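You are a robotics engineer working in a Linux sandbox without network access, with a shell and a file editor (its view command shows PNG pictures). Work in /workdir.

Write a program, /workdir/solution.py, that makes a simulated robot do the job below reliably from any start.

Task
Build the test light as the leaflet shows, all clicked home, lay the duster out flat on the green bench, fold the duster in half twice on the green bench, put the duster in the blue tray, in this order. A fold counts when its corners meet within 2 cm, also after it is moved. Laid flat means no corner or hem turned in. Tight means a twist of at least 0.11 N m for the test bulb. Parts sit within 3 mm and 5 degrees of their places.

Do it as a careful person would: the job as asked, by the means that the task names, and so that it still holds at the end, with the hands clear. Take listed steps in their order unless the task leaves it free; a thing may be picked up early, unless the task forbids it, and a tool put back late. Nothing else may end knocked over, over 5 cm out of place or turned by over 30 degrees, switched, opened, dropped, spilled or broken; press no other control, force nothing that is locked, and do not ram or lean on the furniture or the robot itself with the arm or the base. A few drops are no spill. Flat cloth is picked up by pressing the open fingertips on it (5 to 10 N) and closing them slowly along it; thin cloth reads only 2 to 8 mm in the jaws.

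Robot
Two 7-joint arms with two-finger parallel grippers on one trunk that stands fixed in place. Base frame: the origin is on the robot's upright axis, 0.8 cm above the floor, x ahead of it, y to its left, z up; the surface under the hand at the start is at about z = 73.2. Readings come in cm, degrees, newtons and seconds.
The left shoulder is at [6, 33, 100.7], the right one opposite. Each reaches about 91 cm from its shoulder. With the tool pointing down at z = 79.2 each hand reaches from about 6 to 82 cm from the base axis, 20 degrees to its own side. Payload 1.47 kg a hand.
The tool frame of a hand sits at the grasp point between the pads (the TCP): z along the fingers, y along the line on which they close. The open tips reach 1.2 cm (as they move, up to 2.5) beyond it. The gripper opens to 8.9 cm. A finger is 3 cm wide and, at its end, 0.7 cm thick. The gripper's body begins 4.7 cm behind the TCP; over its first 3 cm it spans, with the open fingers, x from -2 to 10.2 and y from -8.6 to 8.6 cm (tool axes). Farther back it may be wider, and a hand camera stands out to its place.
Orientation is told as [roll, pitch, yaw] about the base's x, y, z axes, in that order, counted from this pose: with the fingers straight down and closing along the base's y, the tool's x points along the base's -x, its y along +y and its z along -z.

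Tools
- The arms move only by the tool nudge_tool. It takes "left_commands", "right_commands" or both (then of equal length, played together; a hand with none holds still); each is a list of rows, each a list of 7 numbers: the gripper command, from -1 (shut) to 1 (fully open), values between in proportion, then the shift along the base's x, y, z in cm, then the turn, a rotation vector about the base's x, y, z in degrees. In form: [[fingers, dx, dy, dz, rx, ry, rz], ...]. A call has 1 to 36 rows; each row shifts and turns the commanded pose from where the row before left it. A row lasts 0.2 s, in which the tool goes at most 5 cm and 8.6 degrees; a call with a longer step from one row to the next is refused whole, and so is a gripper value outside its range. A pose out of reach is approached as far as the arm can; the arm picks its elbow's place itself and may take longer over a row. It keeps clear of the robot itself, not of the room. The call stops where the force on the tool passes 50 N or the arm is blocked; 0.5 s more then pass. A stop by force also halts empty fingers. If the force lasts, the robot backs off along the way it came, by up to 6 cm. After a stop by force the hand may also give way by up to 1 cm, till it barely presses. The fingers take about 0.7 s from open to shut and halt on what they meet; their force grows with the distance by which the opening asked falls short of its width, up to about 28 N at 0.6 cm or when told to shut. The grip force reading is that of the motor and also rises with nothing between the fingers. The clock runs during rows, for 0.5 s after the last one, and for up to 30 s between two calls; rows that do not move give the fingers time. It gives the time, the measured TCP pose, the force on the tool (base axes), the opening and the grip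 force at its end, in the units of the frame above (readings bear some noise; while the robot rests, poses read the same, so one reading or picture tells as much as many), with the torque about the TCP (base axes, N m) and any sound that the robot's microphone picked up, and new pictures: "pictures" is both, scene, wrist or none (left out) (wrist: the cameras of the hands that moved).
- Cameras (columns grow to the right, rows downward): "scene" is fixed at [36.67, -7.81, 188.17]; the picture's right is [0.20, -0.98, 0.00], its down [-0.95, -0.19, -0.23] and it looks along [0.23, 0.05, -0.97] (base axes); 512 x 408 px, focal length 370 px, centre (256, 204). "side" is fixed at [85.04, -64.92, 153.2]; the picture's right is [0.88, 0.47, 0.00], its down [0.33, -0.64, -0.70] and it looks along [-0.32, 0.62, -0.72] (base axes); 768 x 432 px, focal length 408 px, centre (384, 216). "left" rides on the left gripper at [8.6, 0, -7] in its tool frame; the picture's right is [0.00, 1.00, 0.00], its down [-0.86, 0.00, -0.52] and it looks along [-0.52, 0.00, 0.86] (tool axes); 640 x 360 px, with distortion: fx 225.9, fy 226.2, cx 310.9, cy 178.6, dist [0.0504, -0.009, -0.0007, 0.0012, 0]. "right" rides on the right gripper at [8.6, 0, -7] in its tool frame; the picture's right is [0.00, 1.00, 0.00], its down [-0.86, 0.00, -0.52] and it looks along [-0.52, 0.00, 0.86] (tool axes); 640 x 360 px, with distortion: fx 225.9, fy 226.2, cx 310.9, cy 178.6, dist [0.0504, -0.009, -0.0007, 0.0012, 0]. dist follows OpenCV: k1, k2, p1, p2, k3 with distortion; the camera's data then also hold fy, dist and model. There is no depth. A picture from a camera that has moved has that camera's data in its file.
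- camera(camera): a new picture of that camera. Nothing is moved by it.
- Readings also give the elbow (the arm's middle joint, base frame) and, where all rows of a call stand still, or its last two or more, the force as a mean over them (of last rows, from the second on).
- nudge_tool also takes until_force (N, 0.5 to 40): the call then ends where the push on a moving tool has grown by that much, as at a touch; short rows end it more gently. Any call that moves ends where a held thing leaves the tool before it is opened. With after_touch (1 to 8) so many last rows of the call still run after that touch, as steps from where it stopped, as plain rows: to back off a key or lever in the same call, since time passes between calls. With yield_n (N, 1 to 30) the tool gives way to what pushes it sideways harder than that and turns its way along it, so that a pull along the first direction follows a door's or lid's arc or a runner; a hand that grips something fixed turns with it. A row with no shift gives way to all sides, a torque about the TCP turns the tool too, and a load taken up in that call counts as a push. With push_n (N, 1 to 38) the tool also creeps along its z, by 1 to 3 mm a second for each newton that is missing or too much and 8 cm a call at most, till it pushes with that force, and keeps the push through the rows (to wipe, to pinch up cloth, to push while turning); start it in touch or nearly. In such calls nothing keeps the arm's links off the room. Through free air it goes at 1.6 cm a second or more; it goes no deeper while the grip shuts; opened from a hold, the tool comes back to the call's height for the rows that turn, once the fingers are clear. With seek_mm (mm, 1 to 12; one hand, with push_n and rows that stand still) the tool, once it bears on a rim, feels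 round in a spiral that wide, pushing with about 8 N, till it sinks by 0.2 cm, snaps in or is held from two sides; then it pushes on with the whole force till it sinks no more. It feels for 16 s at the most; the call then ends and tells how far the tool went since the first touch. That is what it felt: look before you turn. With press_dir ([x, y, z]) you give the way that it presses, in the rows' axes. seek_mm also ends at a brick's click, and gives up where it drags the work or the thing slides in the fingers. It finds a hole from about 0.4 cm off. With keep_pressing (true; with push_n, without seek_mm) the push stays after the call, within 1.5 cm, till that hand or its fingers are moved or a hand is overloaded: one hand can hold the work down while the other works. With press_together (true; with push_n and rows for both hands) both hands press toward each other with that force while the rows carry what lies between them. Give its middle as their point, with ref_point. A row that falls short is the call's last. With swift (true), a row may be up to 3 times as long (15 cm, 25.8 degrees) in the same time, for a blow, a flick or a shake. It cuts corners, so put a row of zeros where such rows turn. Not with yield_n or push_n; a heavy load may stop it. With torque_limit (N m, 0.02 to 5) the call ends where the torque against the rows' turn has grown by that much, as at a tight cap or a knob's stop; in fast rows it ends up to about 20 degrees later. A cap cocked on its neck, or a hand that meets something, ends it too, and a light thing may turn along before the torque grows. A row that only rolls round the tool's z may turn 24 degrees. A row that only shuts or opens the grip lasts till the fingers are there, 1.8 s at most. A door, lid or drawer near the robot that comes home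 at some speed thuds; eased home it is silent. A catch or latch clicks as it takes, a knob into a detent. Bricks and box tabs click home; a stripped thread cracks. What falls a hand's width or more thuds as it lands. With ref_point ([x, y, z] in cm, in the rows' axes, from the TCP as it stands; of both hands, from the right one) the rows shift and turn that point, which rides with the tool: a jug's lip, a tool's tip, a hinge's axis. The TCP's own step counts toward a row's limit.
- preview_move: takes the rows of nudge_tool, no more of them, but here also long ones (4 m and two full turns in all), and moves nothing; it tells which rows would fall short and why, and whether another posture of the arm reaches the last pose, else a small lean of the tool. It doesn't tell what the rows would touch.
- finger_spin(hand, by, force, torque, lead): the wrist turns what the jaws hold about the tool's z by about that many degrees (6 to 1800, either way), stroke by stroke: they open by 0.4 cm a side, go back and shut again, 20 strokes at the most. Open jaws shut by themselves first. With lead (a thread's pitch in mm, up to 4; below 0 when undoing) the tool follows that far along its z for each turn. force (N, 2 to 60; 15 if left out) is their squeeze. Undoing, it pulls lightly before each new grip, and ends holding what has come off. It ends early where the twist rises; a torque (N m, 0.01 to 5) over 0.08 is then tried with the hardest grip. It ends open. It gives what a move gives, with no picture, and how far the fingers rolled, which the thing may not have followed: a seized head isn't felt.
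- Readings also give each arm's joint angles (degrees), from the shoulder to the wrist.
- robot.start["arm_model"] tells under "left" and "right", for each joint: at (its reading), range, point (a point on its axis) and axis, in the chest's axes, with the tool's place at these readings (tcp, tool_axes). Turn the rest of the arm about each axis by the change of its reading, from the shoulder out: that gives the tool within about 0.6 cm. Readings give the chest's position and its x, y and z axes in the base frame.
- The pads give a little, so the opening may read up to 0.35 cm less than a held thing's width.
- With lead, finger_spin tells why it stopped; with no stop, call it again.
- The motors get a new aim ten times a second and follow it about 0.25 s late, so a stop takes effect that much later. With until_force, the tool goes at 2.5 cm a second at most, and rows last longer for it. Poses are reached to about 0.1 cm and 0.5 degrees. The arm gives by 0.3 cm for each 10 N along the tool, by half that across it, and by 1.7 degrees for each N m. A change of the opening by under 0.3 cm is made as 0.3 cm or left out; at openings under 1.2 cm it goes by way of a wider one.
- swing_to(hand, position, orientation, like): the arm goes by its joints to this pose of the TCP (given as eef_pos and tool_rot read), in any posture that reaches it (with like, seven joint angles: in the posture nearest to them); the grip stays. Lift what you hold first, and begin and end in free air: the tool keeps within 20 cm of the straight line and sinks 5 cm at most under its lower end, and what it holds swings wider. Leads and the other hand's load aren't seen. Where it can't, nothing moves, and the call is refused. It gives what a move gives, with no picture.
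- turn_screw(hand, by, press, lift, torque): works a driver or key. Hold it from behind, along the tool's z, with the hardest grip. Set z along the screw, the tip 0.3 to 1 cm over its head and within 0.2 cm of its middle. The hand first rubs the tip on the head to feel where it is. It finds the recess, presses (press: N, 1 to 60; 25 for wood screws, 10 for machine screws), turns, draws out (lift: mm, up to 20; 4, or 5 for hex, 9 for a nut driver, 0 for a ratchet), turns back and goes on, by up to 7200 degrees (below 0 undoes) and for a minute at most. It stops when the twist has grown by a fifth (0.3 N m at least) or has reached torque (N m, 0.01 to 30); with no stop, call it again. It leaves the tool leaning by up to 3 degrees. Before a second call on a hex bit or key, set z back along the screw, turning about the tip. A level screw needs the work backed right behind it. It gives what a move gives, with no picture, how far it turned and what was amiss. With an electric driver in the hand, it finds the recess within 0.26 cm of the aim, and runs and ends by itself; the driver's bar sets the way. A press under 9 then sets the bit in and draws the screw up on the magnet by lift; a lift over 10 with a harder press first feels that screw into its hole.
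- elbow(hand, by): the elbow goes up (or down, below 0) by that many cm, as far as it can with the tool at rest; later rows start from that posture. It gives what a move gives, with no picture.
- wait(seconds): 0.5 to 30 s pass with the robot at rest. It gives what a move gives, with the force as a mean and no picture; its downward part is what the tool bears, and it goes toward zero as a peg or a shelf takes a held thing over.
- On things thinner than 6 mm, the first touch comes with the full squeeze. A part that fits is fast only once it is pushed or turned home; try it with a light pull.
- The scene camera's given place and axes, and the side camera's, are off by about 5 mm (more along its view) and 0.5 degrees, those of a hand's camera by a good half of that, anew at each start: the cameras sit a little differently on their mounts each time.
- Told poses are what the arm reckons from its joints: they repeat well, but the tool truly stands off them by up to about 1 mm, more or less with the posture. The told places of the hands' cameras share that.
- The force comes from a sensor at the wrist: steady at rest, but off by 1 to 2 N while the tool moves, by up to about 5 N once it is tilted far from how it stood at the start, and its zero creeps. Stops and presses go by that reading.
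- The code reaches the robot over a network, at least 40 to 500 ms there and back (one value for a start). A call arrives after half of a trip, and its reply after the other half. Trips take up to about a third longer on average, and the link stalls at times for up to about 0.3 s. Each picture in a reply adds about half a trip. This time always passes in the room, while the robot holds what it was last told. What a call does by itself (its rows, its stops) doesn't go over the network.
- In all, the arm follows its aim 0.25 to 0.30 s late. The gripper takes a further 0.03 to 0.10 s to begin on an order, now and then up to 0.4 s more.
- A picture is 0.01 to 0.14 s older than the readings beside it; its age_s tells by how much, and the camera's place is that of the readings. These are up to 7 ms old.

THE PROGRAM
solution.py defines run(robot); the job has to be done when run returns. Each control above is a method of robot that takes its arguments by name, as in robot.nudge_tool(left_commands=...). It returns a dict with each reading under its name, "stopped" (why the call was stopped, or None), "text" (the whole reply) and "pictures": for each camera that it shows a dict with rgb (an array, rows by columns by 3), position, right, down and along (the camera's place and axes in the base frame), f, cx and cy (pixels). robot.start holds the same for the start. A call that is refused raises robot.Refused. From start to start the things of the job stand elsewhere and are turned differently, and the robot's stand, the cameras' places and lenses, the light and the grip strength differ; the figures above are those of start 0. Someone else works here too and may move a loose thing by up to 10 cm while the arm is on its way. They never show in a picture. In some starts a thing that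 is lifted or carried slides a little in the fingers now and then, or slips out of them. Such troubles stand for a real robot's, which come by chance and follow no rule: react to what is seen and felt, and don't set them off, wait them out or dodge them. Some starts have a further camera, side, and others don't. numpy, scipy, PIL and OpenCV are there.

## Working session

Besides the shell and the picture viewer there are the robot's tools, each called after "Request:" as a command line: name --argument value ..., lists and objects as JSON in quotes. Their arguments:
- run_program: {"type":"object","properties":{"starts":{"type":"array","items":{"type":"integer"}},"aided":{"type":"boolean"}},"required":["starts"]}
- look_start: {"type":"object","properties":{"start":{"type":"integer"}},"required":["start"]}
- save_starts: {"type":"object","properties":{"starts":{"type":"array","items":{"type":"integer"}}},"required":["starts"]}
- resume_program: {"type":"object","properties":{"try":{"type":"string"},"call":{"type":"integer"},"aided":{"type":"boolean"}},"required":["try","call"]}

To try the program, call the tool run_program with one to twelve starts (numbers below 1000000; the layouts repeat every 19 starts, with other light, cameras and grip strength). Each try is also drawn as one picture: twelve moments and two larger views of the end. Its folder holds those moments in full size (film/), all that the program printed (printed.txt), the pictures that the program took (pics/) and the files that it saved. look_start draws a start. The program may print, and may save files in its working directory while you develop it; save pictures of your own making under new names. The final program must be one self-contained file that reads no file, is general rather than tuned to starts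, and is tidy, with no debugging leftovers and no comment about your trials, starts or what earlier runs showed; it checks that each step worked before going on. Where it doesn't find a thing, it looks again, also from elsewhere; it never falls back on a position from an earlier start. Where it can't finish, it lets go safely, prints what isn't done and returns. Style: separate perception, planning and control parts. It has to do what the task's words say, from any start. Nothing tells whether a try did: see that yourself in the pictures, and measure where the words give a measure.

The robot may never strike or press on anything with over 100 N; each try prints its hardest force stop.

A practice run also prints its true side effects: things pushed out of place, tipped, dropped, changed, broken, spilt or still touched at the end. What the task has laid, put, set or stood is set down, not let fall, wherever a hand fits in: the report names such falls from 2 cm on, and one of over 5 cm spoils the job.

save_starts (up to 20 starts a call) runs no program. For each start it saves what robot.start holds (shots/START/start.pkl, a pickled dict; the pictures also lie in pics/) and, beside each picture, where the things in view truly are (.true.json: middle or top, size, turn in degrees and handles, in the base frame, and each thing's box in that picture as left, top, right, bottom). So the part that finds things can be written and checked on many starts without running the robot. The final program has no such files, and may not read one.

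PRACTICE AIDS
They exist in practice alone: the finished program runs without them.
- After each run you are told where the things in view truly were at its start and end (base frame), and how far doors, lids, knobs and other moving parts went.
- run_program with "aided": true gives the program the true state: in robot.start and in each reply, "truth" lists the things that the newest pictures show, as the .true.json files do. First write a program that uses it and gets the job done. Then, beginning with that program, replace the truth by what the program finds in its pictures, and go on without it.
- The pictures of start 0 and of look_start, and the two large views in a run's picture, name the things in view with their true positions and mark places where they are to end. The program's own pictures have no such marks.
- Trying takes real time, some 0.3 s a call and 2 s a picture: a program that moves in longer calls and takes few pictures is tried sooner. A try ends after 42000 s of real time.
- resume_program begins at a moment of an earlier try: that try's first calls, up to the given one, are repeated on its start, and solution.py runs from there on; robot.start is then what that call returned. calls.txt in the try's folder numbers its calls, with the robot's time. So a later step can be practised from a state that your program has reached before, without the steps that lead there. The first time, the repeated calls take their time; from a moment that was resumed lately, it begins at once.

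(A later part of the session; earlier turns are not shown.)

Request:
run_program --starts '[83,87,92,93,95,97,98,99,100,101,102,103]' --aided true

```text
start 83: the program ran to its end; ended at 1272 s after 659 calls; force stops 0; side effects: none; picture: runs/162_start83/film.png
truly, at the start (base frame, cm): skirt ring middle [47.0, 3.4, 75.1], turned 119.0 degrees; bulb holder middle [46.3, -4.8, 76.2], turned 66.0 degrees; test bulb middle [66.3, 1.5, 76.1], turned -125.0 degrees; switch module middle [52.9, -5.7, 75.3], turned 42.0 degrees; fuse bridge middle [78.1, -13.1, 74.9], turned 59.0 degrees; pilot neon middle [70.1, -20.6, 74.9], turned -152.0 degrees; probe terminal middle [70.7, -11.9, 74.9], turned -110.0 degrees; duster middle [55.4, 21.6, 76.1], its own corners [[44.8, 24.7, 74.3], [52.3, 17.6, 74.3], [59.9, 9.3, 75.4], [58.6, 29.7, 74.3]], 32% lying open; green bench top [77.3, -24.1, 74.2], turned -79.0 degrees; blue tray top [48.9, 45.3, 74.6], turned -79.0 degrees; red tape middle [61.4, -48.0, 78.3], turned -79.0 degrees; folded beige shorts middle [63.5, -41.6, 76.6], turned -78.0 degrees; folded beige shorts middle [61.9, -43.4, 74.9], turned -81.0 degrees; solder reel middle [66.2, -38.4, 78.5], turned -79.0 degrees; grey shorts middle [76.3, -81.7, 77.5], its own corners (two of the hem, then the upper outer ends) [[71.7, -81.5, 74.3], [74.9, -94.2, 74.3], [85.2, -92.1, 74.7], [84.9, -77.0, 74.4]], the middle of its top edge [79.7, -88.8, 74.3], 18% lying open
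truly, at the end (base frame, cm): skirt ring middle [60.6, -3.2, 79.1], turned -154.0 degrees; bulb holder middle [60.6, -3.2, 78.4], turned 157.0 degrees; test bulb middle [60.6, -3.2, 82.1], turned 109.0 degrees; switch module middle [61.6, -8.8, 77.5], turned 101.0 degrees; fuse bridge middle [64.6, -13.6, 77.5], turned -79.0 degrees; pilot neon middle [60.3, -12.6, 77.4], turned 65.0 degrees; probe terminal middle [60.9, -15.5, 77.5], turned -11.0 degrees; duster middle [48.0, 44.7, 74.9], its own corners [[56.2, 40.2, 74.7], [56.1, 40.4, 74.8], [56.2, 40.3, 74.9], [56.1, 40.5, 74.6]], 26% lying open; green bench top [77.3, -24.1, 74.2], turned -79.0 degrees; blue tray top [48.9, 45.3, 74.6], turned -79.0 degrees; blue tray middle [48.9, 45.3, 75.6], turned -79.0 degrees; red tape middle [61.4, -48.0, 78.3], turned -79.0 degrees; folded beige shorts middle [63.5, -41.6, 76.6], turned -78.0 degrees; folded beige shorts middle [61.9, -43.4, 74.9], turned -81.0 degrees; solder reel middle [66.2, -38.4, 78.5], turned -79.0 degrees

start 87: the program ran to its end; ended at 1168 s after 681 calls; force stops 0; side effects: none; picture: runs/162_start87/film.png
truly, at the start (base frame, cm): skirt ring middle [35.9, -21.2, 74.0], turned 96.0 degrees; bulb holder middle [44.4, -2.1, 75.1], turned -153.0 degrees; test bulb middle [34.5, -3.5, 75.1], turned 70.0 degrees; switch module middle [68.8, -32.8, 74.3], turned 175.0 degrees; fuse bridge middle [61.7, -29.8, 73.8], turned 31.0 degrees; pilot neon middle [65.5, -24.1, 73.8], turned 109.0 degrees; probe terminal middle [40.8, -16.2, 73.8], turned 130.0 degrees; duster middle [57.9, 16.5, 74.6], its own corners [[50.1, 24.4, 74.0], [51.9, 14.6, 73.3], [54.8, 2.4, 75.5], [66.1, 21.0, 73.2]], 36% lying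 open; green bench top [59.5, -35.9, 73.2], turned -101.0 degrees; blue tray top [59.2, 39.1, 73.5], turned -101.0 degrees; solder reel middle [43.9, -45.1, 77.5], turned -101.0 degrees; folded beige shorts middle [40.2, -46.9, 75.6], turned -100.0 degrees; folded beige shorts middle [38.0, -48.0, 73.9], turned -103.0 degrees; red tape middle [35.8, -52.1, 77.3], turned -101.0 degrees; dish middle [60.8, -54.6, 74.2], turned -101.0 degrees; leaflet middle [87.2, -16.2, 86.4], turned -101.0 degrees
truly, at the end (base frame, cm): skirt ring middle [51.9, -10.3, 78.0], turned -173.0 degrees; bulb holder middle [51.9, -10.2, 77.3], turned -62.0 degrees; test bulb middle [51.9, -10.2, 81.1], turned 140.0 degrees; switch module middle [50.7, -15.8, 76.5], turned -101.0 degrees; fuse bridge middle [51.7, -21.4, 76.5], turned 79.0 degrees; pilot neon middle [48.1, -18.9, 76.4], turned 30.0 degrees; probe terminal middle [47.5, -21.8, 76.5], turned 69.0 degrees; duster middle [59.6, 39.9, 73.8], its own corners [[53.5, 46.9, 73.9], [54.2, 47.4, 73.8], [54.0, 47.2, 73.7], [54.5, 47.1, 73.6]], 27% lying open; green bench top [59.5, -35.9, 73.2], turned -101.0 degrees; blue tray top [59.2, 39.1, 73.5], turned -101.0 degrees; red tape middle [35.8, -52.1, 77.3], turned -101.0 degrees; solder reel middle [43.9, -45.1, 77.5], turned -101.0 degrees; folded beige shorts middle [40.2, -46.9, 75.6], turned -100.0 degrees; blue tray middle [59.2, 39.1, 74.5], turned -101.0 degrees; folded beige shorts middle [38.0, -48.0, 73.9], turned -103.0 degrees; dish middle [60.8, -54.6, 74.2], turned -101.0 degrees

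start 92: the program ran to its end; ended at 1340 s after 766 calls; force stops 0; side effects: none; picture: runs/162_start92/film.png
truly, at the start (base frame, cm): skirt ring middle [36.4, 0.4, 74.2], turned -64.0 degrees; bulb holder middle [54.6, 24.3, 75.3], turned 142.0 degrees; test bulb middle [41.4, 13.3, 75.1], turned 180.0 degrees; switch module middle [35.3, 30.5, 74.4], turned 71.0 degrees; fuse bridge middle [44.9, 21.2, 74.0], turned 59.0 degrees; pilot neon middle [65.0, 25.9, 74.0], turned 72.0 degrees; probe terminal middle [67.9, 19.6, 74.0], turned -24.0 degrees; duster middle [48.5, 39.1, 74.8], its own corners [[38.8, 40.5, 73.3], [46.3, 34.9, 73.4], [50.8, 37.5, 76.4], [50.8, 50.3, 73.5]], 29% lying open; green bench top [67.2, -4.9, 73.3], turned -78.0 degrees; blue tray top [36.8, 63.7, 73.7], turned -78.0 degrees; solder reel middle [56.6, -19.5, 77.6], turned -78.0 degrees; folded beige shorts middle [54.0, -22.7, 75.7], turned -76.0 degrees; folded beige shorts middle [52.5, -24.6, 74.0], turned -79.0 degrees; red tape middle [52.1, -29.2, 77.4], turned -78.0 degrees; blue tray middle [36.8, 63.7, 74.7], turned -78.0 degrees
truly, at the end (base frame, cm): skirt ring middle [50.0, 15.6, 78.2], turned 25.0 degrees; bulb holder middle [49.9, 15.6, 77.5], turned -129.0 degrees; test bulb middle [49.9, 15.6, 81.2], turned 118.0 degrees; switch module middle [51.2, 10.0, 76.6], turned -78.0 degrees; fuse bridge middle [54.3, 5.3, 76.6], turned -77.0 degrees; pilot neon middle [50.0, 6.2, 76.5], turned -112.0 degrees; probe terminal middle [50.6, 3.2, 76.6], turned 24.0 degrees; duster middle [37.6, 64.9, 74.0], its own corners [[44.6, 59.2, 74.0], [44.6, 59.0, 73.9], [45.0, 59.0, 73.7], [43.9, 59.0, 74.2]], 26% lying open; green bench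 top [67.2, -4.9, 73.3], turned -78.0 degrees; blue tray top [36.8, 63.7, 73.7], turned -78.0 degrees; red tape middle [52.1, -29.2, 77.4], turned -78.0 degrees; blue tray middle [36.8, 63.7, 74.7], turned -78.0 degrees; folded beige shorts middle [54.0, -22.7, 75.7], turned -76.0 degrees; solder reel middle [56.6, -19.5, 77.6], turned -78.0 degrees; folded beige shorts middle [52.5, -24.6, 74.0], turned -79.0 degrees; dish middle [76.0, -21.4, 74.4], turned -78.0 degrees

start 93: the program ran to its end; ended at 1304 s after 701 calls; force stops 0; side effects: none; picture: runs/162_start93/film.png
truly, at the start (base frame, cm): skirt ring middle [47.5, -20.7, 74.9], turned -105.0 degrees; bulb holder middle [44.0, -10.1, 76.0], turned 86.0 degrees; test bulb middle [66.4, -5.6, 77.9], turned -78.0 degrees; switch module middle [49.1, -14.3, 75.1], turned -2.0 degrees; fuse bridge middle [70.8, 1.2, 74.7], turned 74.0 degrees; pilot neon middle [49.3, -0.8, 74.7], turned -160.0 degrees; probe terminal middle [47.4, -4.8, 74.7], turned -27.0 degrees; duster middle [58.9, 19.4, 75.5], its own corners [[50.6, 23.6, 74.0], [56.0, 15.1, 74.1], [63.3, 19.4, 76.8], [64.8, 29.7, 74.1]], 29% lying open; green bench top [72.4, -30.2, 74.0], turned -90.0 degrees; blue tray top [57.7, 43.3, 74.4], turned -90.0 degrees; solder reel middle [58.9, -42.2, 78.3], turned -90.0 degrees; folded beige shorts middle [55.6, -44.7, 76.4], turned -89.0 degrees; folded beige shorts middle [53.8, -46.2, 74.7], turned -92.0 degrees
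truly, at the end (base frame, cm): skirt ring middle [60.1, -6.6, 78.9], turned -16.0 degrees; bulb holder middle [60.0, -6.5, 78.2], turned 164.0 degrees; test bulb middle [60.0, -6.5, 81.9], turned 17.0 degrees; switch module middle [60.0, -12.2, 77.3], turned -90.0 degrees; fuse bridge middle [62.0, -17.5, 77.3], turned -90.0 degrees; pilot neon middle [58.0, -15.7, 77.2], turned 11.0 degrees; probe terminal middle [58.0, -18.7, 77.3], turned -55.0 degrees; duster middle [58.0, 42.7, 74.8], its own corners [[51.0, 36.8, 74.6], [50.8, 37.7, 74.5], [50.6, 36.9, 74.4], [50.7, 37.6, 74.7]], 26% lying open; green bench top [72.4, -30.2, 74.0], turned -90.0 degrees; blue tray top [57.7, 43.3, 74.4], turned -90.0 degrees; red tape middle [52.4, -50.7, 78.1], turned -90.0 degrees; blue tray middle [57.7, 43.3, 75.4], turned -90.0 degrees; folded beige shorts middle [55.6, -44.7, 76.4], turned -89.0 degrees; folded beige shorts middle [53.8, -46.2, 74.7], turned -92.0 degrees; solder reel middle [58.9, -42.2, 78.3], turned -90.0 degrees
The fuse bridge: stopped (right hand): the held thing left the tool; the commanded pose is now the measured one; looking again.

start 95: the program ran to its end; ended at 1873 s after 1089 calls; force stops 0; side effects: none; picture: runs/162_start95/film.png
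truly, at the start (base frame, cm): skirt ring middle [49.9, 7.2, 74.8], turned -20.0 degrees; bulb holder middle [47.7, -13.7, 75.9], turned -111.0 degrees; test bulb middle [46.7, -5.8, 75.8], turned -150.0 degrees; switch module middle [41.1, -17.2, 75.0], turned -87.0 degrees; fuse bridge middle [73.8, -14.7, 74.6], turned 166.0 degrees; pilot neon middle [56.5, 2.7, 74.6], turned -66.0 degrees; probe terminal middle [74.8, -7.2, 74.6], turned -104.0 degrees; duster middle [63.7, 20.2, 75.7], its own corners [[54.6, 23.7, 73.9], [59.8, 17.1, 74.0], [67.5, 6.4, 75.1], [69.7, 28.3, 73.9]], 32% lying open; green bench top [69.8, -27.5, 73.9], turned -94.0 degrees; blue tray top [60.3, 47.0, 74.3], turned -94.0 degrees; solder reel middle [55.4, -38.4, 78.2], turned -94.0 degrees; folded beige shorts middle [52.0, -40.7, 76.3], turned -93.0 degrees; folded beige shorts middle [50.0, -42.1, 74.6], turned -96.0 degrees; red tape middle [48.3, -46.4, 78.0], turned -94.0 degrees
truly, at the end (base frame, cm): skirt ring middle [59.0, -2.9, 78.8], turned 73.0 degrees; bulb holder middle [59.1, -2.8, 78.1], turned -18.0 degrees; test bulb middle [59.1, -2.8, 81.8], turned 101.0 degrees; switch module middle [58.7, -8.6, 77.2], turned -94.0 degrees; fuse bridge middle [60.3, -14.0, 77.2], turned -94.0 degrees; pilot neon middle [56.4, -11.9, 77.1], turned -140.0 degrees; probe terminal middle [56.2, -14.9, 77.2], turned -86.0 degrees; duster middle [62.6, 25.3, 74.2], its own corners [[53.4, 32.8, 75.5], [45.8, 17.1, 74.1], [71.8, 8.3, 73.9], [78.5, 34.9, 74.3]], 87% lying open; green bench top [69.8, -27.5, 73.9], turned -94.0 degrees; blue tray top [60.3, 47.0, 74.3], turned -94.0 degrees; red tape middle [48.3, -46.4, 78.0], turned -94.0 degrees; folded beige shorts middle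 [52.0, -40.7, 76.3], turned -93.0 degrees; solder reel middle [55.4, -38.4, 78.2], turned -94.0 degrees; folded beige shorts middle [50.0, -42.1, 74.6], turned -96.0 degrees; blue tray middle [60.3, 47.0, 75.3], turned -94.0 degrees; dish middle [73.4, -45.8, 75.0], turned -94.0 degrees
The fuse bridge: stopped (right hand): the held thing left the tool; the commanded pose is now the measured one; looking again.
The fuse bridge: it didn't click home; looking again.
Stopped because the duster won't take its shape. Not done: lay the duster flat, fold it twice and put it in the tray; check the catches.

start 97: the program ran to its end; ended at 1570 s after 810 calls; force stops 0; side effects: none; picture: runs/162_start97/film.png
truly, at the start (base frame, cm): skirt ring middle [35.4, -9.8, 74.1], turned -144.0 degrees; bulb holder middle [39.5, 15.2, 75.2], turned -82.0 degrees; test bulb middle [35.4, 6.1, 75.1], turned 133.0 degrees; switch module middle [51.9, 8.6, 74.3], turned 60.0 degrees; fuse bridge middle [45.9, 11.0, 73.9], turned 31.0 degrees; pilot neon middle [69.4, -6.5, 73.9], turned -53.0 degrees; probe terminal middle [60.6, 12.5, 73.9], turned 27.0 degrees; duster middle [56.8, 24.1, 74.9], its own corners [[51.5, 32.8, 73.2], [51.4, 22.5, 73.2], [57.3, 19.0, 76.7], [66.0, 29.5, 73.2]], 30% lying open; green bench top [62.1, -21.7, 73.2], turned -93.0 degrees; blue tray top [50.8, 52.5, 73.6], turned -93.0 degrees; solder reel middle [48.0, -33.0, 77.5], turned -93.0 degrees; folded beige shorts middle [44.7, -35.4, 75.6], turned -92.0 degrees; folded beige shorts middle [42.7, -36.8, 73.9], turned -94.0 degrees; red tape middle [41.1, -41.1, 77.3], turned -93.0 degrees; leaflet middle [84.2, -0.6, 86.4], turned -94.0 degrees; blue tray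 middle [50.8, 52.5, 74.6], turned -93.0 degrees
truly, at the end (base frame, cm): skirt ring middle [50.9, 2.6, 78.1], turned -102.0 degrees; bulb holder middle [50.8, 2.6, 77.4], turned 13.0 degrees; test bulb middle [50.8, 2.6, 81.1], turned -142.0 degrees; switch module middle [50.5, -3.1, 76.5], turned -93.0 degrees; fuse bridge middle [52.3, -8.4, 76.5], turned 87.0 degrees; pilot neon middle [48.4, -6.4, 76.4], turned -106.0 degrees; probe terminal middle [48.2, -9.4, 76.5], turned -83.0 degrees; duster middle [51.7, 53.3, 73.9], its own corners [[44.7, 58.5, 73.7], [44.7, 59.9, 73.7], [44.5, 59.5, 73.9], [44.9, 58.4, 73.6]], 26% lying open; green bench top [62.1, -21.7, 73.2], turned -93.0 degrees; blue tray top [50.8, 52.5, 73.6], turned -93.0 degrees; red tape middle [41.1, -41.1, 77.3], turned -93.0 degrees; solder reel middle [48.0, -33.0, 77.5], turned -93.0 degrees; folded beige shorts middle [44.7, -35.4, 75.6], turned -92.0 degrees; folded beige shorts middle [42.7, -36.8, 73.9], turned -94.0 degrees; blue tray middle [50.8, 52.5, 74.6], turned -93.0 degrees; dish middle [66.2, -39.9, 74.3], turned -93.0 degrees
The skirt ring: stopped (right hand): the held thing left the tool; the commanded pose is now the measured one; looking again.
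The skirt ring: it has moved; looking again.

start 98: the program ran to its end; ended at 1138 s after 677 calls; force stops 0; side effects: none; picture: runs/162_start98/film.png
truly, at the start (base frame, cm): skirt ring middle [37.4, -26.3, 74.6], turned 69.0 degrees; bulb holder middle [42.4, 4.3, 75.7], turned -37.0 degrees; test bulb middle [54.0, -4.7, 75.5], turned 40.0 degrees; switch module middle [44.3, -7.7, 74.8], turned 173.0 degrees; fuse bridge middle [34.6, -18.3, 74.4], turned -163.0 degrees; pilot neon middle [31.3, -12.6, 74.4], turned -121.0 degrees; probe terminal middle [61.7, -35.2, 74.4], turned 73.0 degrees; duster middle [46.4, 14.1, 75.6], its own corners [[43.4, 23.8, 73.7], [40.3, 14.0, 73.8], [46.2, 12.5, 76.9], [56.0, 15.1, 73.9]], 27% lying open; green bench top [59.1, -35.8, 73.7], turned -97.0 degrees; blue tray top [53.3, 39.0, 74.1], turned -97.0 degrees; solder reel middle [44.3, -46.0, 78.0], turned -97.0 degrees; folded beige shorts middle [40.7, -48.2, 76.1], turned -96.0 degrees; folded beige shorts middle [38.7, -49.4, 74.4], turned -98.0 degrees; red tape middle [36.8, -53.7, 77.8], turned -97.0 degrees
truly, at the end (base frame, cm): skirt ring middle [49.7, -10.8, 78.6], turned -154.0 degrees; bulb holder middle [49.6, -10.7, 77.9], turned 55.0 degrees; test bulb middle [49.6, -10.7, 81.6], turned 117.0 degrees; switch module middle [48.9, -16.4, 77.0], turned -97.0 degrees; fuse bridge middle [50.3, -21.9, 77.0], turned 82.0 degrees; pilot neon middle [46.5, -19.6, 76.9], turned -64.0 degrees; probe terminal middle [46.2, -22.6, 77.0], turned -162.0 degrees; duster middle [54.4, 39.7, 74.5], its own corners [[48.1, 46.4, 74.3], [48.2, 46.4, 74.2], [47.8, 46.4, 74.1], [48.2, 46.1, 74.5]], 26% lying open; green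 bench top [59.1, -35.8, 73.7], turned -97.0 degrees; blue tray top [53.3, 39.0, 74.1], turned -97.0 degrees; red tape middle [36.8, -53.7, 77.8], turned -97.0 degrees; solder reel middle [44.3, -46.0, 78.0], turned -97.0 degrees; folded beige shorts middle [40.7, -48.2, 76.1], turned -96.0 degrees; folded beige shorts middle [38.7, -49.4, 74.4], turned -98.0 degrees; blue tray middle [53.3, 39.0, 75.1], turned -97.0 degrees; dish middle [61.9, -54.2, 74.8], turned -97.0 degrees

start 99: the program ran to its end; ended at 1124 s after 651 calls; force stops 0; side effects: none; picture: runs/162_start99/film.png
truly, at the start (base frame, cm): skirt ring middle [35.9, -24.2, 75.0], turned 78.0 degrees; bulb holder middle [42.2, 2.9, 76.1], turned -35.0 degrees; test bulb middle [66.7, 3.6, 76.1], turned 118.0 degrees; switch module middle [43.8, -22.6, 75.3], turned 171.0 degrees; fuse bridge middle [38.2, -12.1, 74.8], turned -1.0 degrees; pilot neon middle [37.5, -6.5, 74.8], turned 15.0 degrees; probe terminal middle [57.4, -13.9, 74.8], turned 80.0 degrees; duster middle [56.2, 17.5, 75.9], its own corners [[49.1, 25.4, 74.4], [50.8, 15.9, 74.3], [56.4, 13.4, 77.6], [62.1, 22.8, 74.2]], 27% lying open; green bench top [63.7, -33.4, 74.1], turned -93.0 degrees; blue tray top [51.9, 40.6, 74.5], turned -93.0 degrees; solder reel middle [49.6, -44.8, 78.5], turned -93.0 degrees; blue tray middle [51.9, 40.6, 75.5], turned -93.0 degrees; folded beige shorts middle [46.3, -47.3, 76.5], turned -91.0 degrees; folded beige shorts middle [44.3, -48.7, 74.9], turned -94.0 degrees; red tape middle [42.8, -53.0, 78.3], turned -93.0 degrees
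truly, at the end (base frame, cm): skirt ring middle [52.2, -9.2, 79.0], turned 179.0 degrees; bulb holder middle [52.2, -9.2, 78.3], turned 54.0 degrees; test bulb middle [52.2, -9.2, 82.1], turned 123.0 degrees; switch module middle [52.0, -14.9, 77.5], turned 88.0 degrees; fuse bridge middle [53.7, -20.3, 77.4], turned -93.0 degrees; pilot neon middle [49.8, -18.3, 77.4], turned 101.0 degrees; probe terminal middle [49.7, -21.3, 77.4], turned 78.0 degrees; duster middle [52.8, 41.5, 74.8], its own corners [[45.5, 47.2, 75.2], [45.9, 47.8, 75.0], [46.0, 47.4, 74.7], [46.0, 47.4, 74.6]], 26% lying open; green bench top [63.7, -33.4, 74.1], turned -93.0 degrees; blue tray top [51.9, 40.6, 74.5], turned -93.0 degrees; red tape middle [42.8, -53.0, 78.3], turned -93.0 degrees; blue tray middle [51.9, 40.6, 75.5], turned -93.0 degrees; folded beige shorts middle [46.3, -47.3, 76.5], turned -91.0 degrees; solder reel middle [49.6, -44.8, 78.5], turned -93.0 degrees; folded beige shorts middle [44.3, -48.7, 74.9], turned -94.0 degrees; dish middle [67.9, -51.7, 75.2], turned -93.0 degrees
The switch: stopped (right hand): the held thing left the tool; the commanded pose is now the measured one; looking again.
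The probe terminal: it isn't in the fingers; looking again.

start 100: the program ran to its end; ended at 899 s after 479 calls; force stops 0; side effects: none; picture: runs/162_start100/film.png
truly, at the start (base frame, cm): skirt ring middle [34.1, -12.0, 74.8], turned -160.0 degrees; bulb holder middle [29.0, -4.1, 75.9], turned -80.0 degrees; test bulb middle [33.4, 5.0, 75.8], turned -70.0 degrees; switch module middle [57.0, -8.7, 75.0], turned -85.0 degrees; fuse bridge middle [56.2, 11.4, 74.6], turned 114.0 degrees; pilot neon middle [35.3, -5.8, 74.6], turned -128.0 degrees; probe terminal middle [56.9, -20.8, 74.6], turned -84.0 degrees; duster middle [44.5, 18.4, 75.6], its own corners [[37.2, 25.3, 75.8], [37.8, 15.9, 73.9], [40.6, 6.2, 76.7], [52.0, 22.4, 73.9]], 33% lying open; green bench top [56.7, -27.3, 73.9], turned -94.0 degrees; blue tray top [46.3, 47.0, 74.3], turned -94.0 degrees; solder reel middle [42.4, -38.4, 78.2], turned -94.0 degrees; folded beige shorts middle [39.0, -40.8, 76.3], turned -92.0 degrees; blue tray middle [46.3, 47.0, 75.3], turned -94.0 degrees; folded beige shorts middle [37.1, -42.1, 74.6], turned -95.0 degrees; red tape middle [35.4, -46.5, 78.0], turned -94.0 degrees; leaflet middle [73.6, -11.8, 87.1], turned -103.0 degrees
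truly, at the end (base frame, cm): skirt ring middle [45.6, -2.9, 78.8], turned -26.0 degrees; bulb holder middle [45.7, -2.9, 78.1], turned 9.0 degrees; test bulb middle [45.7, -2.9, 81.8], turned 131.0 degrees; switch module middle [45.3, -8.5, 77.2], turned -94.0 degrees; fuse bridge middle [28.5, 10.5, 74.6], turned -118.0 degrees; pilot neon middle [38.4, -1.0, 74.6], turned -36.0 degrees; probe terminal middle [56.9, -20.8, 74.6], turned -84.0 degrees; duster middle [44.5, 18.4, 75.6], its own corners [[37.2, 25.3, 75.8], [37.8, 15.9, 73.9], [40.6, 6.2, 76.7], [52.0, 22.4, 73.9]], 33% lying open; green bench top [56.7, -27.3, 73.9], turned -94.0 degrees; blue tray top [46.3, 47.0, 74.3], turned -94.0 degrees; red tape middle [35.4, -46.5, 78.0], turned -94.0 degrees; solder reel middle [42.4, -38.4, 78.2], turned -94.0 degrees; blue tray middle [46.3, 47.0, 75.3], turned -94.0 degrees; folded beige shorts middle [39.0, -40.8, 76.3], turned -92.0 degrees; folded beige shorts middle [37.1, -42.1, 74.6], turned -95.0 degrees; dish middle [60.5, -45.6, 75.0], turned -94.0 degrees
The fuse bridge: it isn't in the fingers; looking again.
The fuse bridge: swing_to was refused: it found no way there; nothing moved; looking again.
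The fuse bridge: swing_to was refused: it found no way there; nothing moved; looking again.
The fuse bridge: swing_to was refused: it found no way there; nothing moved; looking again.
The fuse bridge: swing_to was refused: it found no way there; nothing moved; looking again.
The fuse bridge: swing_to was refused: it found no way there; nothing moved; looking again.
The fuse bridge: swing_to was refused: it found no way there; nothing moved; looking again.
The fuse bridge: swing_to was refused: it found no way there; nothing moved; looking again.
The fuse bridge: swing_to was refused: it found no way there; nothing moved; looking again.
The fuse bridge: swing_to was refused: it found no way there; nothing moved; looking again.
The fuse bridge: swing_to was refused: it found no way there; nothing moved; looking again.
The fuse bridge: swing_to was refused: it found no way there; nothing moved; looking again.
The fuse bridge: swing_to was refused: it found no way there; nothing moved; looking again.
The fuse bridge: swing_to was refused: it found no way there; nothing moved; looking again.
Stopped because the fuse bridge can't be fitted. Not done: fit the fuse bridge; fit the probe terminal; fit the pilot neon; lay the duster flat, fold it twice and put it in the tray; check the catches.

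start 101: the program ran to its end; ended at 1178 s after 645 calls; force stops 0; side effects: none; picture: runs/162_start101/film.png
truly, at the start (base frame, cm): skirt ring middle [47.5, -4.3, 75.1], turned 3.0 degrees; bulb holder middle [40.4, -2.6, 76.2], turned -11.0 degrees; test bulb middle [72.0, 1.7, 76.1], turned 21.0 degrees; switch module middle [41.1, -23.0, 75.3], turned 96.0 degrees; fuse bridge middle [62.0, 1.8, 74.9], turned -10.0 degrees; pilot neon middle [47.3, 10.0, 74.9], turned 140.0 degrees; probe terminal middle [36.1, -18.9, 74.9], turned -36.0 degrees; duster middle [52.6, 18.7, 76.0], its own corners [[45.4, 25.4, 74.2], [49.7, 16.0, 74.3], [53.0, 5.6, 77.8], [63.3, 25.9, 74.2]], 36% lying open; green bench top [67.9, -27.5, 74.2], turned -87.0 degrees; blue tray top [49.5, 45.3, 74.6], turned -87.0 degrees; solder reel middle [55.0, -40.1, 78.5], turned -87.0 degrees; folded beige shorts middle [51.9, -42.8, 76.6], turned -86.0 degrees; folded beige shorts middle [50.1, -44.4, 74.9], turned -89.0 degrees; red tape middle [48.9, -48.9, 78.3], turned -87.0 degrees; blue tray middle [49.5, 45.3, 75.6], turned -87.0 degrees
truly, at the end (base frame, cm): skirt ring middle [54.3, -4.4, 79.1], turned 95.0 degrees; bulb holder middle [54.3, -4.4, 78.4], turned 81.0 degrees; test bulb middle [54.3, -4.4, 82.1], turned 154.0 degrees; switch module middle [54.6, -10.1, 77.5], turned -87.0 degrees; fuse bridge middle [56.9, -15.3, 77.5], turned 93.0 degrees; pilot neon middle [52.8, -13.7, 77.4], turned 56.0 degrees; probe terminal middle [52.9, -16.6, 77.5], turned -147.0 degrees; duster middle [50.0, 45.0, 74.8], its own corners [[43.7, 38.3, 74.7], [44.0, 38.3, 74.8], [44.0, 38.1, 74.9], [43.7, 38.6, 74.6]], 27% lying open; green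 bench top [67.9, -27.5, 74.2], turned -87.0 degrees; blue tray top [49.5, 45.3, 74.6], turned -87.0 degrees; red tape middle [48.9, -48.9, 78.3], turned -87.0 degrees; blue tray middle [49.5, 45.3, 75.6], turned -87.0 degrees; folded beige shorts middle [51.9, -42.8, 76.6], turned -86.0 degrees; folded beige shorts middle [50.1, -44.4, 74.9], turned -89.0 degrees; solder reel middle [55.0, -40.1, 78.5], turned -87.0 degrees; dish middle [73.8, -45.2, 75.3], turned -87.0 degrees

start 102: the program ran to its end; ended at 1118 s after 657 calls; force stops 0; side effects: none; picture: runs/162_start102/film.png
truly, at the start (base frame, cm): skirt ring middle [37.2, 1.5, 74.6], turned 119.0 degrees; bulb holder middle [36.5, -6.7, 75.7], turned 66.0 degrees; test bulb middle [56.5, -0.4, 75.6], turned -125.0 degrees; switch module middle [43.1, -7.6, 74.8], turned 42.0 degrees; fuse bridge middle [68.3, -15.0, 74.4], turned 59.0 degrees; pilot neon middle [60.3, -22.5, 74.4], turned -152.0 degrees; probe terminal middle [60.8, -13.8, 74.4], turned -110.0 degrees; duster middle [45.6, 19.7, 75.6], its own corners [[35.0, 22.8, 73.8], [42.5, 15.8, 73.8], [50.0, 7.5, 74.9], [48.8, 27.8, 73.8]], 32% lying open; green bench top [67.4, -26.0, 73.7], turned -79.0 degrees; blue tray top [39.1, 43.4, 74.1], turned -79.0 degrees; red tape middle [51.6, -49.9, 77.8], turned -79.0 degrees; blue tray middle [39.1, 43.4, 75.1], turned -79.0 degrees; folded beige shorts middle [53.7, -43.4, 76.1], turned -78.0 degrees; folded beige shorts middle [52.1, -45.2, 74.4], turned -81.0 degrees; solder reel middle [56.4, -40.3, 78.0], turned -79.0 degrees
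truly, at the end (base frame, cm): skirt ring middle [50.7, -5.0, 78.6], turned -176.0 degrees; bulb holder middle [50.7, -5.1, 77.9], turned 131.0 degrees; test bulb middle [50.7, -5.1, 81.6], turned 72.0 degrees; switch module middle [51.8, -10.6, 77.0], turned 101.0 degrees; fuse bridge middle [54.8, -15.5, 77.0], turned 101.0 degrees; pilot neon middle [50.5, -14.4, 76.9], turned 121.0 degrees; probe terminal middle [51.1, -17.4, 77.0], turned -119.0 degrees; duster middle [38.5, 42.6, 74.4], its own corners [[46.7, 38.5, 74.3], [46.6, 38.5, 74.2], [46.9, 38.1, 74.1], [46.4, 38.6, 74.4]], 26% lying open; green bench top [67.4, -26.0, 73.7], turned -79.0 degrees; blue tray top [39.1, 43.4, 74.1], turned -79.0 degrees; red tape middle [51.6, -49.9, 77.8], turned -79.0 degrees; blue tray middle [39.1, 43.4, 75.1], turned -79.0 degrees; folded beige shorts middle [53.7, -43.4, 76.1], turned -78.0 degrees; solder reel middle [56.4, -40.3, 78.0], turned -79.0 degrees; folded beige shorts middle [52.1, -45.2, 74.4], turned -81.0 degrees; dish middle [75.7, -42.8, 74.8], turned -79.0 degrees

start 103: the program ran to its end; ended at 1511 s after 774 calls; force stops 0; side effects: none; picture: runs/162_start103/film.png
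truly, at the start (base frame, cm): skirt ring middle [42.4, 8.3, 75.7], turned 146.0 degrees; bulb holder middle [40.4, -16.7, 76.8], turned 95.0 degrees; test bulb middle [59.8, -1.3, 76.7], turned 77.0 degrees; switch module middle [43.1, -6.6, 75.9], turned -167.0 degrees; fuse bridge middle [72.6, -8.4, 75.5], turned -174.0 degrees; pilot neon middle [74.3, -25.4, 75.5], turned -142.0 degrees; probe terminal middle [64.0, 7.9, 75.5], turned -40.0 degrees; duster middle [51.1, 13.9, 76.7], its own corners [[43.7, 21.1, 74.8], [48.2, 12.1, 74.9], [53.3, 9.7, 77.9], [55.9, 21.2, 74.8]], 29% lying open; green bench top [66.9, -23.2, 74.8], turned -88.0 degrees; blue tray top [48.8, 49.6, 75.2], turned -88.0 degrees; red tape middle [47.7, -44.5, 78.9], turned -88.0 degrees; grey shorts middle [57.6, -80.1, 78.1], its own corners (two of the hem, then the upper outer ends) [[53.0, -79.2, 74.9], [54.4, -92.2, 74.9], [64.9, -91.6, 75.3], [66.8, -76.7, 75.0]], the middle of its top edge [59.9, -87.5, 74.9], 18% lying open; folded beige shorts middle [50.7, -38.5, 77.2], turned -86.0 degrees; solder reel middle [53.9, -35.8, 79.1], turned -88.0 degrees; folded beige shorts middle [48.9, -40.0, 75.5], turned -89.0 degrees; blue tray middle [48.8, 49.6, 76.2], turned -88.0 degrees
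truly, at the end (base frame, cm): skirt ring middle [53.4, 0.0, 79.7], turned -125.0 degrees; bulb holder middle [53.4, 0.0, 79.0], turned -175.0 degrees; test bulb middle [53.4, 0.0, 82.7], turned 133.0 degrees; switch module middle [53.6, -5.7, 78.1], turned -88.0 degrees; fuse bridge middle [55.8, -11.0, 78.1], turned 93.0 degrees; pilot neon middle [51.8, -9.3, 78.0], turned -6.0 degrees; probe terminal middle [51.9, -12.3, 78.1], turned -110.0 degrees; duster middle [49.7, 49.1, 75.4], its own corners [[42.7, 42.7, 75.5], [42.7, 43.2, 75.3], [42.9, 42.9, 75.2], [42.9, 43.5, 75.6]], 26% lying open; green bench top [66.9, -23.2, 74.8], turned -88.0 degrees; blue tray top [48.8, 49.6, 75.2], turned -88.0 degrees; red tape middle [47.7, -44.5, 78.9], turned -88.0 degrees; blue tray middle [48.8, 49.6, 76.2], turned -88.0 degrees; folded beige shorts middle [50.7, -38.5, 77.2], turned -86.0 degrees; solder reel middle [53.9, -35.8, 79.1], turned -88.0 degrees; folded beige shorts middle [48.9, -40.0, 75.5], turned -89.0 degrees; dish middle [72.6, -41.0, 75.9], turned -88.0 degrees
The duster: its hem wasn't caught well; looking again.
```

```bash
cd /workdir && ./dg.sh 162
```

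```text
100(5) 4p t469 0f0: 
101(6) 7p t888 5f0: [0.16 0.16] f1=0.62 f1=0.64 [0.2] f2=0.70 f2=0.71 [0.32] f2=0.66 

102(7) 7p t850 5f0: [0.16 0.16] f1=0.78 f1=0.73 [0.2] f2=1.03 f2=1.21 [0.31] f2=0.77 

103(8) 7p t1150 5f0: [0.16 0.16] f1=0.99 f1=1.05 [0.96] {#711 its hem wasn't caught well} f1=1.19 f1=0.85 [0.19] f2=0.84 f2=1.24 [0.32] f2=0.83 

83(7) 7p t951 5f0: [0.15 0.15] f1=0.83 f1=0.94 [0.21] f2=0.52 f2=1.04 [0.33] f2=0.37 

87(11) 7p t900 5f0: [0.15 0.15] f1=0.91 f1=0.90 [0.2] f2=1.46 f2=1.45 [0.32] f2=1.06 

92(16) 7p t901 11f0: [0.17 0.17] f1=0.63 [0.21] f2=0.89 f2=1.36 [0.32] f2=1.21 

93(17) 7p t1018 5f0: [0.16 0.16] f1=1.05 f1=1.12 [0.19] f2=1.04 f2=1.08 [0.32] f2=0.93 

95(0) 7p t929 45f0: {#1086 Stopped because the duster won't take its shape. Not done:} 

97(2) 7p t1195 7f0: [0.17 0.17] f1=0.51 f1=0.65 [0.21] f2=1.62 f2=1.75 [0.32] f2=1.52 

98(3) 7p t906 3f0: [0.17 0.17] f1=0.71 [0.2] f2=0.81 f2=0.95 [0.31] f2=0.64 

99(4) 7p t856 5f0: [0.16 0.16] f1=0.49 f1=0.59 [0.2] f2=0.86 f2=0.92 [0.33] f2=0.81 
```

```bash
cd /workdir && python - <<'E'
import cv2,glob,numpy as np
fs=sorted(glob.glob('runs/162_start95/top*.png'))[:24]
ims=[cv2.resize(cv2.imread(f),(200,200),interpolation=cv2.INTER_AREA) for f in fs]
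fs=sorted(glob.glob('runs/162_start92/top*.png'))[:12]
ims+=[cv2.resize(cv2.imread(f),(200,200),interpolation=cv2.INTER_AREA) for f in fs]
cv2.imwrite('m.png',np.vstack([np.hstack(ims[i:i+6]) for i in range(0,36,6)]))
E
sed -n '/STATE switch/,$p' runs/162_start100/log.txt | cut -c1-200 | head -40
```

```text
 456 STATE switch #234 t469
 467 inspect #243 v43 bridge True [ 9.68 20.16  0.7 ] t90 y-154 true [ 9.55 20.12  0.77] t90
 468  plan right 0>0 w2.1 o4.0 grip[-0.    1.99  1.08] to [-11.5  17.2]
 479  took #251 2.21
 490  over #256 v45 [0.01 0.08 1.53] true [-12.53  17.48   2.27] t90
 493  set True 1 [0.02 0.08 0.02] [0.1  0.01 0.8 ]
 503 inspect #266 v47 bridge True [-12.44  17.63   0.7 ] t90 y-15 true [-12.53  17.58   0.77] t90
 504  plan right 61>29 w3.6 o5.4 grip[0.   1.99 3.04] to [-12.5  17.5]
 505    # 267 swing_to was refused: it found no way there; nothing moved
 509    #268 SHORT right hand out of reach, approached as far as the arm can: row 23 (row 23: the arm would meet the other arm; short by 0.1 cm and 3.0 degrees)
 517  took #274 3.6
 518    #275 SHORT right hand out of reach, approached as far as the arm can: row 1 (row 1: the arm would meet the other arm; short by 0.5 cm and 0.0 degrees)
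 519    # 276 swing_to was refused: it found no way there; nothing moved
 531  over #280 v49 [-0.1   0.16  1.59] true [-12.64  17.67   2.67] t0
 534  set True 1 [-0.07  0.12  0.11] [-0.49 -0.13  0.7 ]
 545 inspect #292 v51 bridge True [-12.46  17.64   1.07] t0 y-96 true [-12.63  17.57   1.17] t0
 545  plan right 0>0 w3.6 o5.4 grip[0.  0.  3.3] to [ 2.  -5.8]
 556  took #299 3.67
 559    # 300 nudge_tool STOPPED stopped in row 3 (right hand): the held thing left the tool; the commanded pose is now the measured one
 564 PRINT #304 The fuse bridge: it isn't in the fingers; looking again.
 575 inspect #313 v54 bridge True [-18.04  17.52   0.7 ] t90 y-22 true [-18.03  17.42   0.77] t90
 575  plan right 61>29 w3.6 o5.4 grip[0.   1.99 3.04] to [-12.5  17.5]
 576    # 314 swing_to was refused: it found no way there; nothing moved
 578    #315 SHORT right hand out of reach, approached as far as the arm can: row 12 (row 12: the arm would meet the other arm; short by 0.1 cm and 6.0 degrees)
 580    # 317 swing_to was refused: it found no way there; nothing moved
 582    #318 SHORT right hand out of reach, approached as far as the arm can: row 9 (row 9: the arm would meet the other arm; short by 0.9 cm and 5.0 degrees)
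 582 PRINT #318 The fuse bridge: swing_to was refused: it found no way there; nothing moved; looking again.
 596 inspect #328 v57 bridge True [-18.07  17.45   0.7 ] t90 y-24 true [-18.03  17.42   0.77] t90
 596  plan right 61>29 w3.6 o5.4 grip[-0.    1.99  3.04] to [-12.5  17.5]
 597    # 329 swing_to was refused: it found no way there; nothing moved
 600    #330 SHORT right hand out of reach, approached as far as the arm can: row 12 (row 12: the arm would meet the other arm; short by 0.1 cm and 6.0 degrees)
 602    # 332 swing_to was refused: it found no way there; nothing moved
 604    #333 SHORT right hand out of reach, approached as far as the arm can: row 9 (row 9: the arm would meet the other arm; short by 1.0 cm and 5.0 degrees)
 604 PRINT #333 The fuse bridge: swing_to was refused: it found no way there; nothing moved; looking again.
 616 inspect #343 v60 bridge True [-18.08  17.44   0.7 ] t90 y-23 true [-18.03  17.42   0.77] t90
 617  plan right 61>29 w3.6 o5.4 grip[0.   1.99 3.04] to [-12.5  17.5]
 617    # 344 swing_to was refused: it found no way there; nothing moved
 620    #345 SHORT right hand out of reach, approached as far as the arm can: row 12 (row 12: the arm would meet the other arm; short by 0.1 cm and 6.0 degrees)
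 621    # 347 swing_to was refused: it found no way there; nothing moved
 623    #348 SHORT right hand out of reach, approached as far as the arm can: row 8 (row 8: the arm would meet the other arm; short by 0.6 cm and 3.0 degrees)
```

View /workdir/m.png

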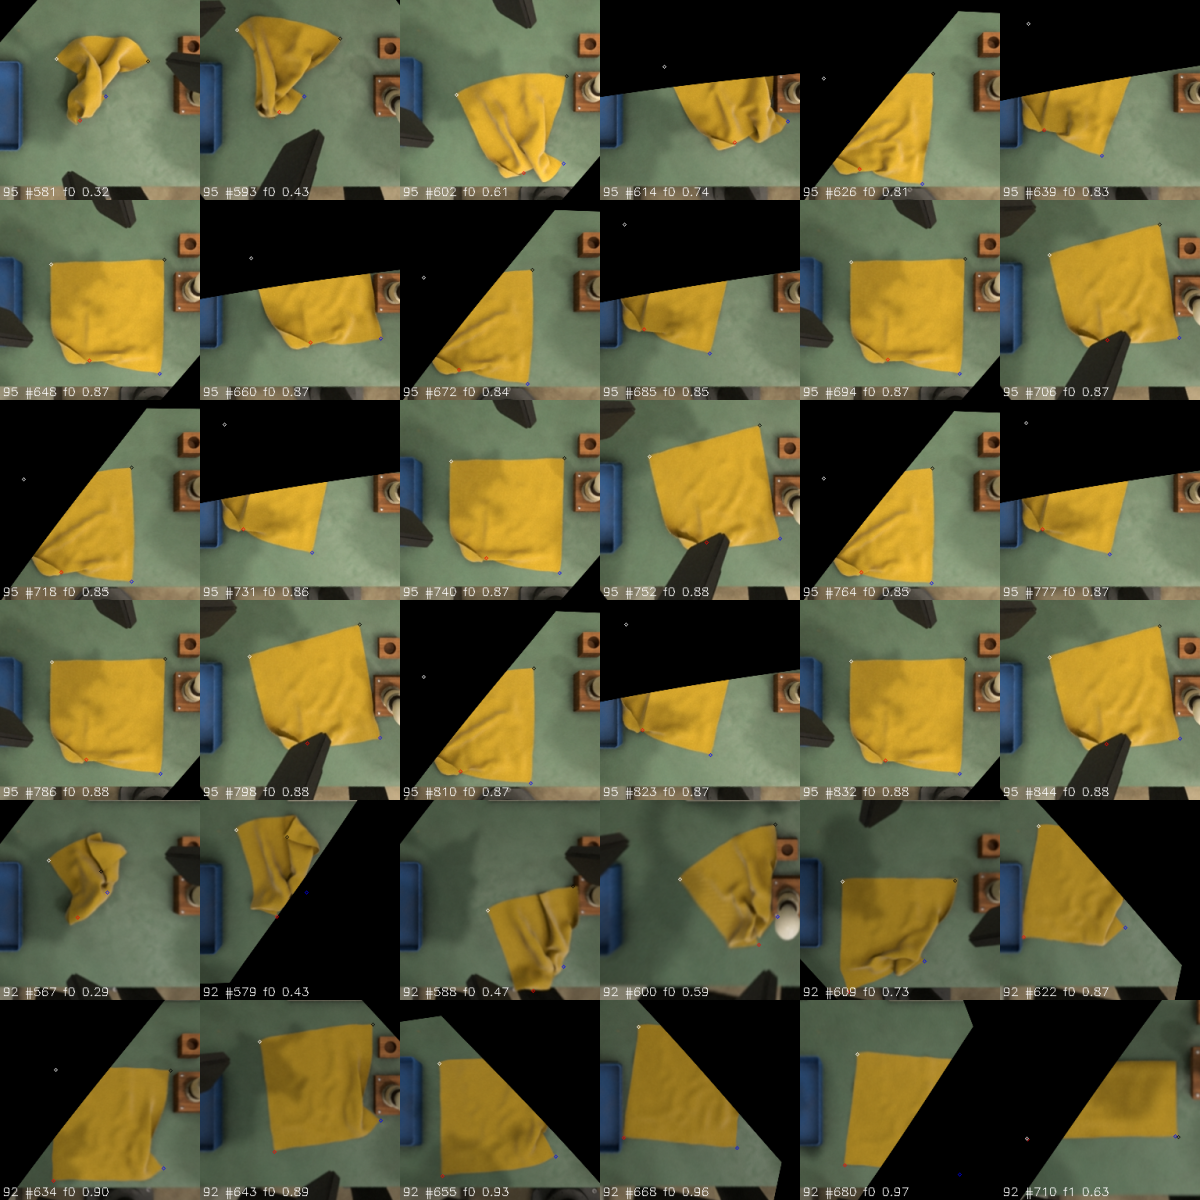

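```bash
cd /workdir && grep " look " runs/162_start95/log.txt | sed -n '1,14p' | cut -c1-100; cat src/30_cloth.py; grep -n "TUG\|PRESS_HEIGHT\|TURN_OP" src/10_models.py; grep -n "^64[0-9]\|^ *64[0-9]" runs/162_start95/calls.txt | cut -c1-100; ls runs/162_start95/*.state | head -20 | tr '\n' ' '
```

```text
 924 look 95 #581 f0 0.32 v88 0 a0.31 [ 5.9 27.3] 
 946 look 95 #593 f0 0.43 v90 0 a0.41 [ 8.6 30.6] 
 969 look 95 #602 f0 0.61 v91 0 a0.60 [-6.5 22.8] 
1004 look 95 #614 f0 0.74 v93 0 a0.73 [ 1.4 19.5] 
1034 look 95 #626 f0 0.81 v95 0 a0.80 [-7.4 31.7] 
1066 look 95 #639 f0 0.83 v97 0 a0.84 [ 2.2 33. ] 
1087 look 95 #648 f0 0.87 v98 0 a0.88 [-4.6 24.2] 
1114 look 95 #660 f0 0.87 v100 0 a0.88 [ 0.7 21.9] 
1147 look 95 #672 f0 0.84 v102 0 a0.84 [-7.3 31.4] 
1181 look 95 #685 f0 0.85 v104 0 a0.87 [ 2.4 33. ] 
1202 look 95 #694 f0 0.87 v105 0 a0.88 [-4.4 24.3] 
1225 look 95 #706 f0 0.87 v107 0 a0.88 [ 1.2 22.4] 
1255 look 95 #718 f0 0.85 v109 0 a0.85 [-7.3 31.2] 
1288 look 95 #731 f0 0.86 v111 0 a0.88 [ 2.3 32.9] 
class Outline:
    """The outline of the duster or the tray, seen from above."""

    CELL = 0.125

    def __init__(self, places, patch, seen):
        contour = max(cv2.findContours(patch.astype(np.uint8), cv2.RETR_EXTERNAL, cv2.CHAIN_APPROX_NONE)[0], key=len)[:, 0]
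        disc = (length(grid((-2.5, -2.5), (2.5, 2.5), self.CELL)) <= 2.5).astype(np.float32)
        edge = contour[:, 1], contour[:, 0]
        self.points, self.middle, self.area = places[edge], places[patch].mean(0), patch.sum() * self.CELL ** 2
        self.hidden = self.points[~ndimage.binary_erosion(seen, iterations=4, border_value=1)[edge]]
        sums = cv2.filter2D(at_height(places, 1) * patch[..., None], -1, disc / disc.sum())[edge]
        self.sharpness = 1 - 2 * sums[:, 2]
        self.inward = unit(sums[:, :2] / sums[:, 2:] - self.points)
        self.yaw = cv2.minAreaRect(self.points.astype(np.float32))[2]

    @classmethod
    def find(cls, views, colour, height, low, high):
        """The largest patch of that colour within the rectangle, or None."""
        places = grid(low, high, cls.CELL)
        points = at_height(places, height)
        own = sum(view.sample(view.colours[colour], points) for view in views)
        seen = sum(view.sample(view.unhidden, points) for view in views)
        patches, count = ndimage.label(ndimage.binary_opening(own > 0.5 * seen))
        sizes = np.bincount(patches.ravel())[1:] * cls.CELL ** 2
        if not count or sizes.max() < 40:
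            return None
        return cls(places, ndimage.binary_fill_holes(patches == np.argmax(sizes) + 1), seen > 0.5)

    def axes(self, direction=(1, 0)):
        """The direction of the sides that is nearest to the given one, and the one to the left of it."""
        yaw = self.yaw + 90 * np.round((bearing(direction) - self.yaw) / 90)
        return heading(np.array([yaw, yaw + 90]))

    def corners(self, direction=(1, 0)):
        """The corners as seen along that direction, indexed [behind or ahead, left or right]."""
        diagonals = np.array([[(-1, 1), (-1, -1)], [(1, 1), (1, -1)]]) @ self.axes(direction)
        return self.points[np.argmax(diagonals @ self.points.T, -1)]

    def corner_near(self, place, direction):
        """The corner within 9 cm of the place that points in that direction, or None."""
        near = self.points[length(self.points - place) < 9]
        return near[np.argmax(near @ direction)] if len(near) else None

    def spans(self, direction=(1, 0)):
        """Where the outline begins and ends along that direction, from its middle, in six lanes from left to right."""
        along, across = self.axes(direction) @ (self.points - self.middle).T
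        lanes = np.linspace(across.max() - 2.2, across.min() + 2.2, 6)
        return np.array([np.percentile(along[np.abs(across - lane) < 0.5], (25, 75)) for lane in lanes])

    def ends(self, direction, least):
        """The middles of the side behind and of the side ahead. They are `least` apart even if the side behind droops."""
        behind, ahead = np.median(self.spans(direction), 0)
        return self.middle + np.outer((min(behind, ahead - least), ahead), self.axes(direction)[0])

    def is_seen_in(self, view, colour):
        """Whether the view shows the outline where it was, be it thin or thick there."""
        inside, outside = (np.array([at_height(self.points + self.inward * depth, z) for z in (0, 1.2)]) for depth in (0.7, -0.9))
        wrong = view.sample(view.colours["green"], inside).min(0) + view.sample(view.colours[colour], outside).min(0)
        return wrong.sum() < 0.2 * view.sample(view.unhidden, inside[0]).sum() + 1


def is_flat(duster, allowance):
    """Whether the duster has its full size everywhere and four sharp corners. The allowance is for corners that curl."""
    if duster.area < 0.945 * DUSTER_SIDE ** 2:
        return False
    widths = np.diff([duster.spans(axis) for axis in duster.axes()])
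    sharpness = [duster.sharpness[length(duster.points - corner) < 0.6].max() for corner in duster.corners().reshape(4, 2)]
    return widths.min() > 0.955 * DUSTER_SIDE and min(sharpness) > 0.33 - 0.05 * allowance


def is_folded(duster, folds):
    """Whether the duster has the shape that the folds give it; each is the direction in which its crease lies."""
    sizes = np.array([DUSTER_SIDE / 2, DUSTER_SIDE / len(folds)])
    if abs(duster.area / sizes.prod() - 1) > 0.2:
        return False
    excess = np.diff([duster.spans(axis) for axis in duster.axes(folds[0])])[..., 0] - sizes[:, None]
    return np.median(excess, 1).min() > -2 and excess.max() < 2


16:TUG_OPENING, TURN_OPENING = 1.5, 7.5
23:PRESS_HEIGHT = 0.4  # From here the fingertips feel their way down onto the cloth.
640:640 1070.7 s nudge_tool
641:641 1072.0 s nudge_tool
642:642 1074.0 s swing_to
643:643 1075.7 s nudge_tool
644:644 1076.8 s wait
645:645 1077.0 s camera
646:646 1081.5 s swing_to
647:647 1083.2 s nudge_tool
648:648 1084.5 s nudge_tool
649:649 1087.2 s nudge_tool
runs/162_start95/bridge.state runs/162_start95/bulb.state runs/162_start95/c1002.state runs/162_start95/c1011.state runs/162_start95/c1023.state runs/162_start95/c1035.state runs/162_start95/c1048.state runs/162_start95/c1057.state runs/162_start95/c1069.state runs/162_start95/c1081.state runs/162_start95/c581.state runs/162_start95/c593.state runs/162_start95/c602.state runs/162_start95/c614.state runs/162_start95/c626.state runs/162_start95/c639.state runs/162_start95/c648.state runs/162_start95/c660.state runs/162_start95/c672.state runs/162_start95/c685.state 
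```

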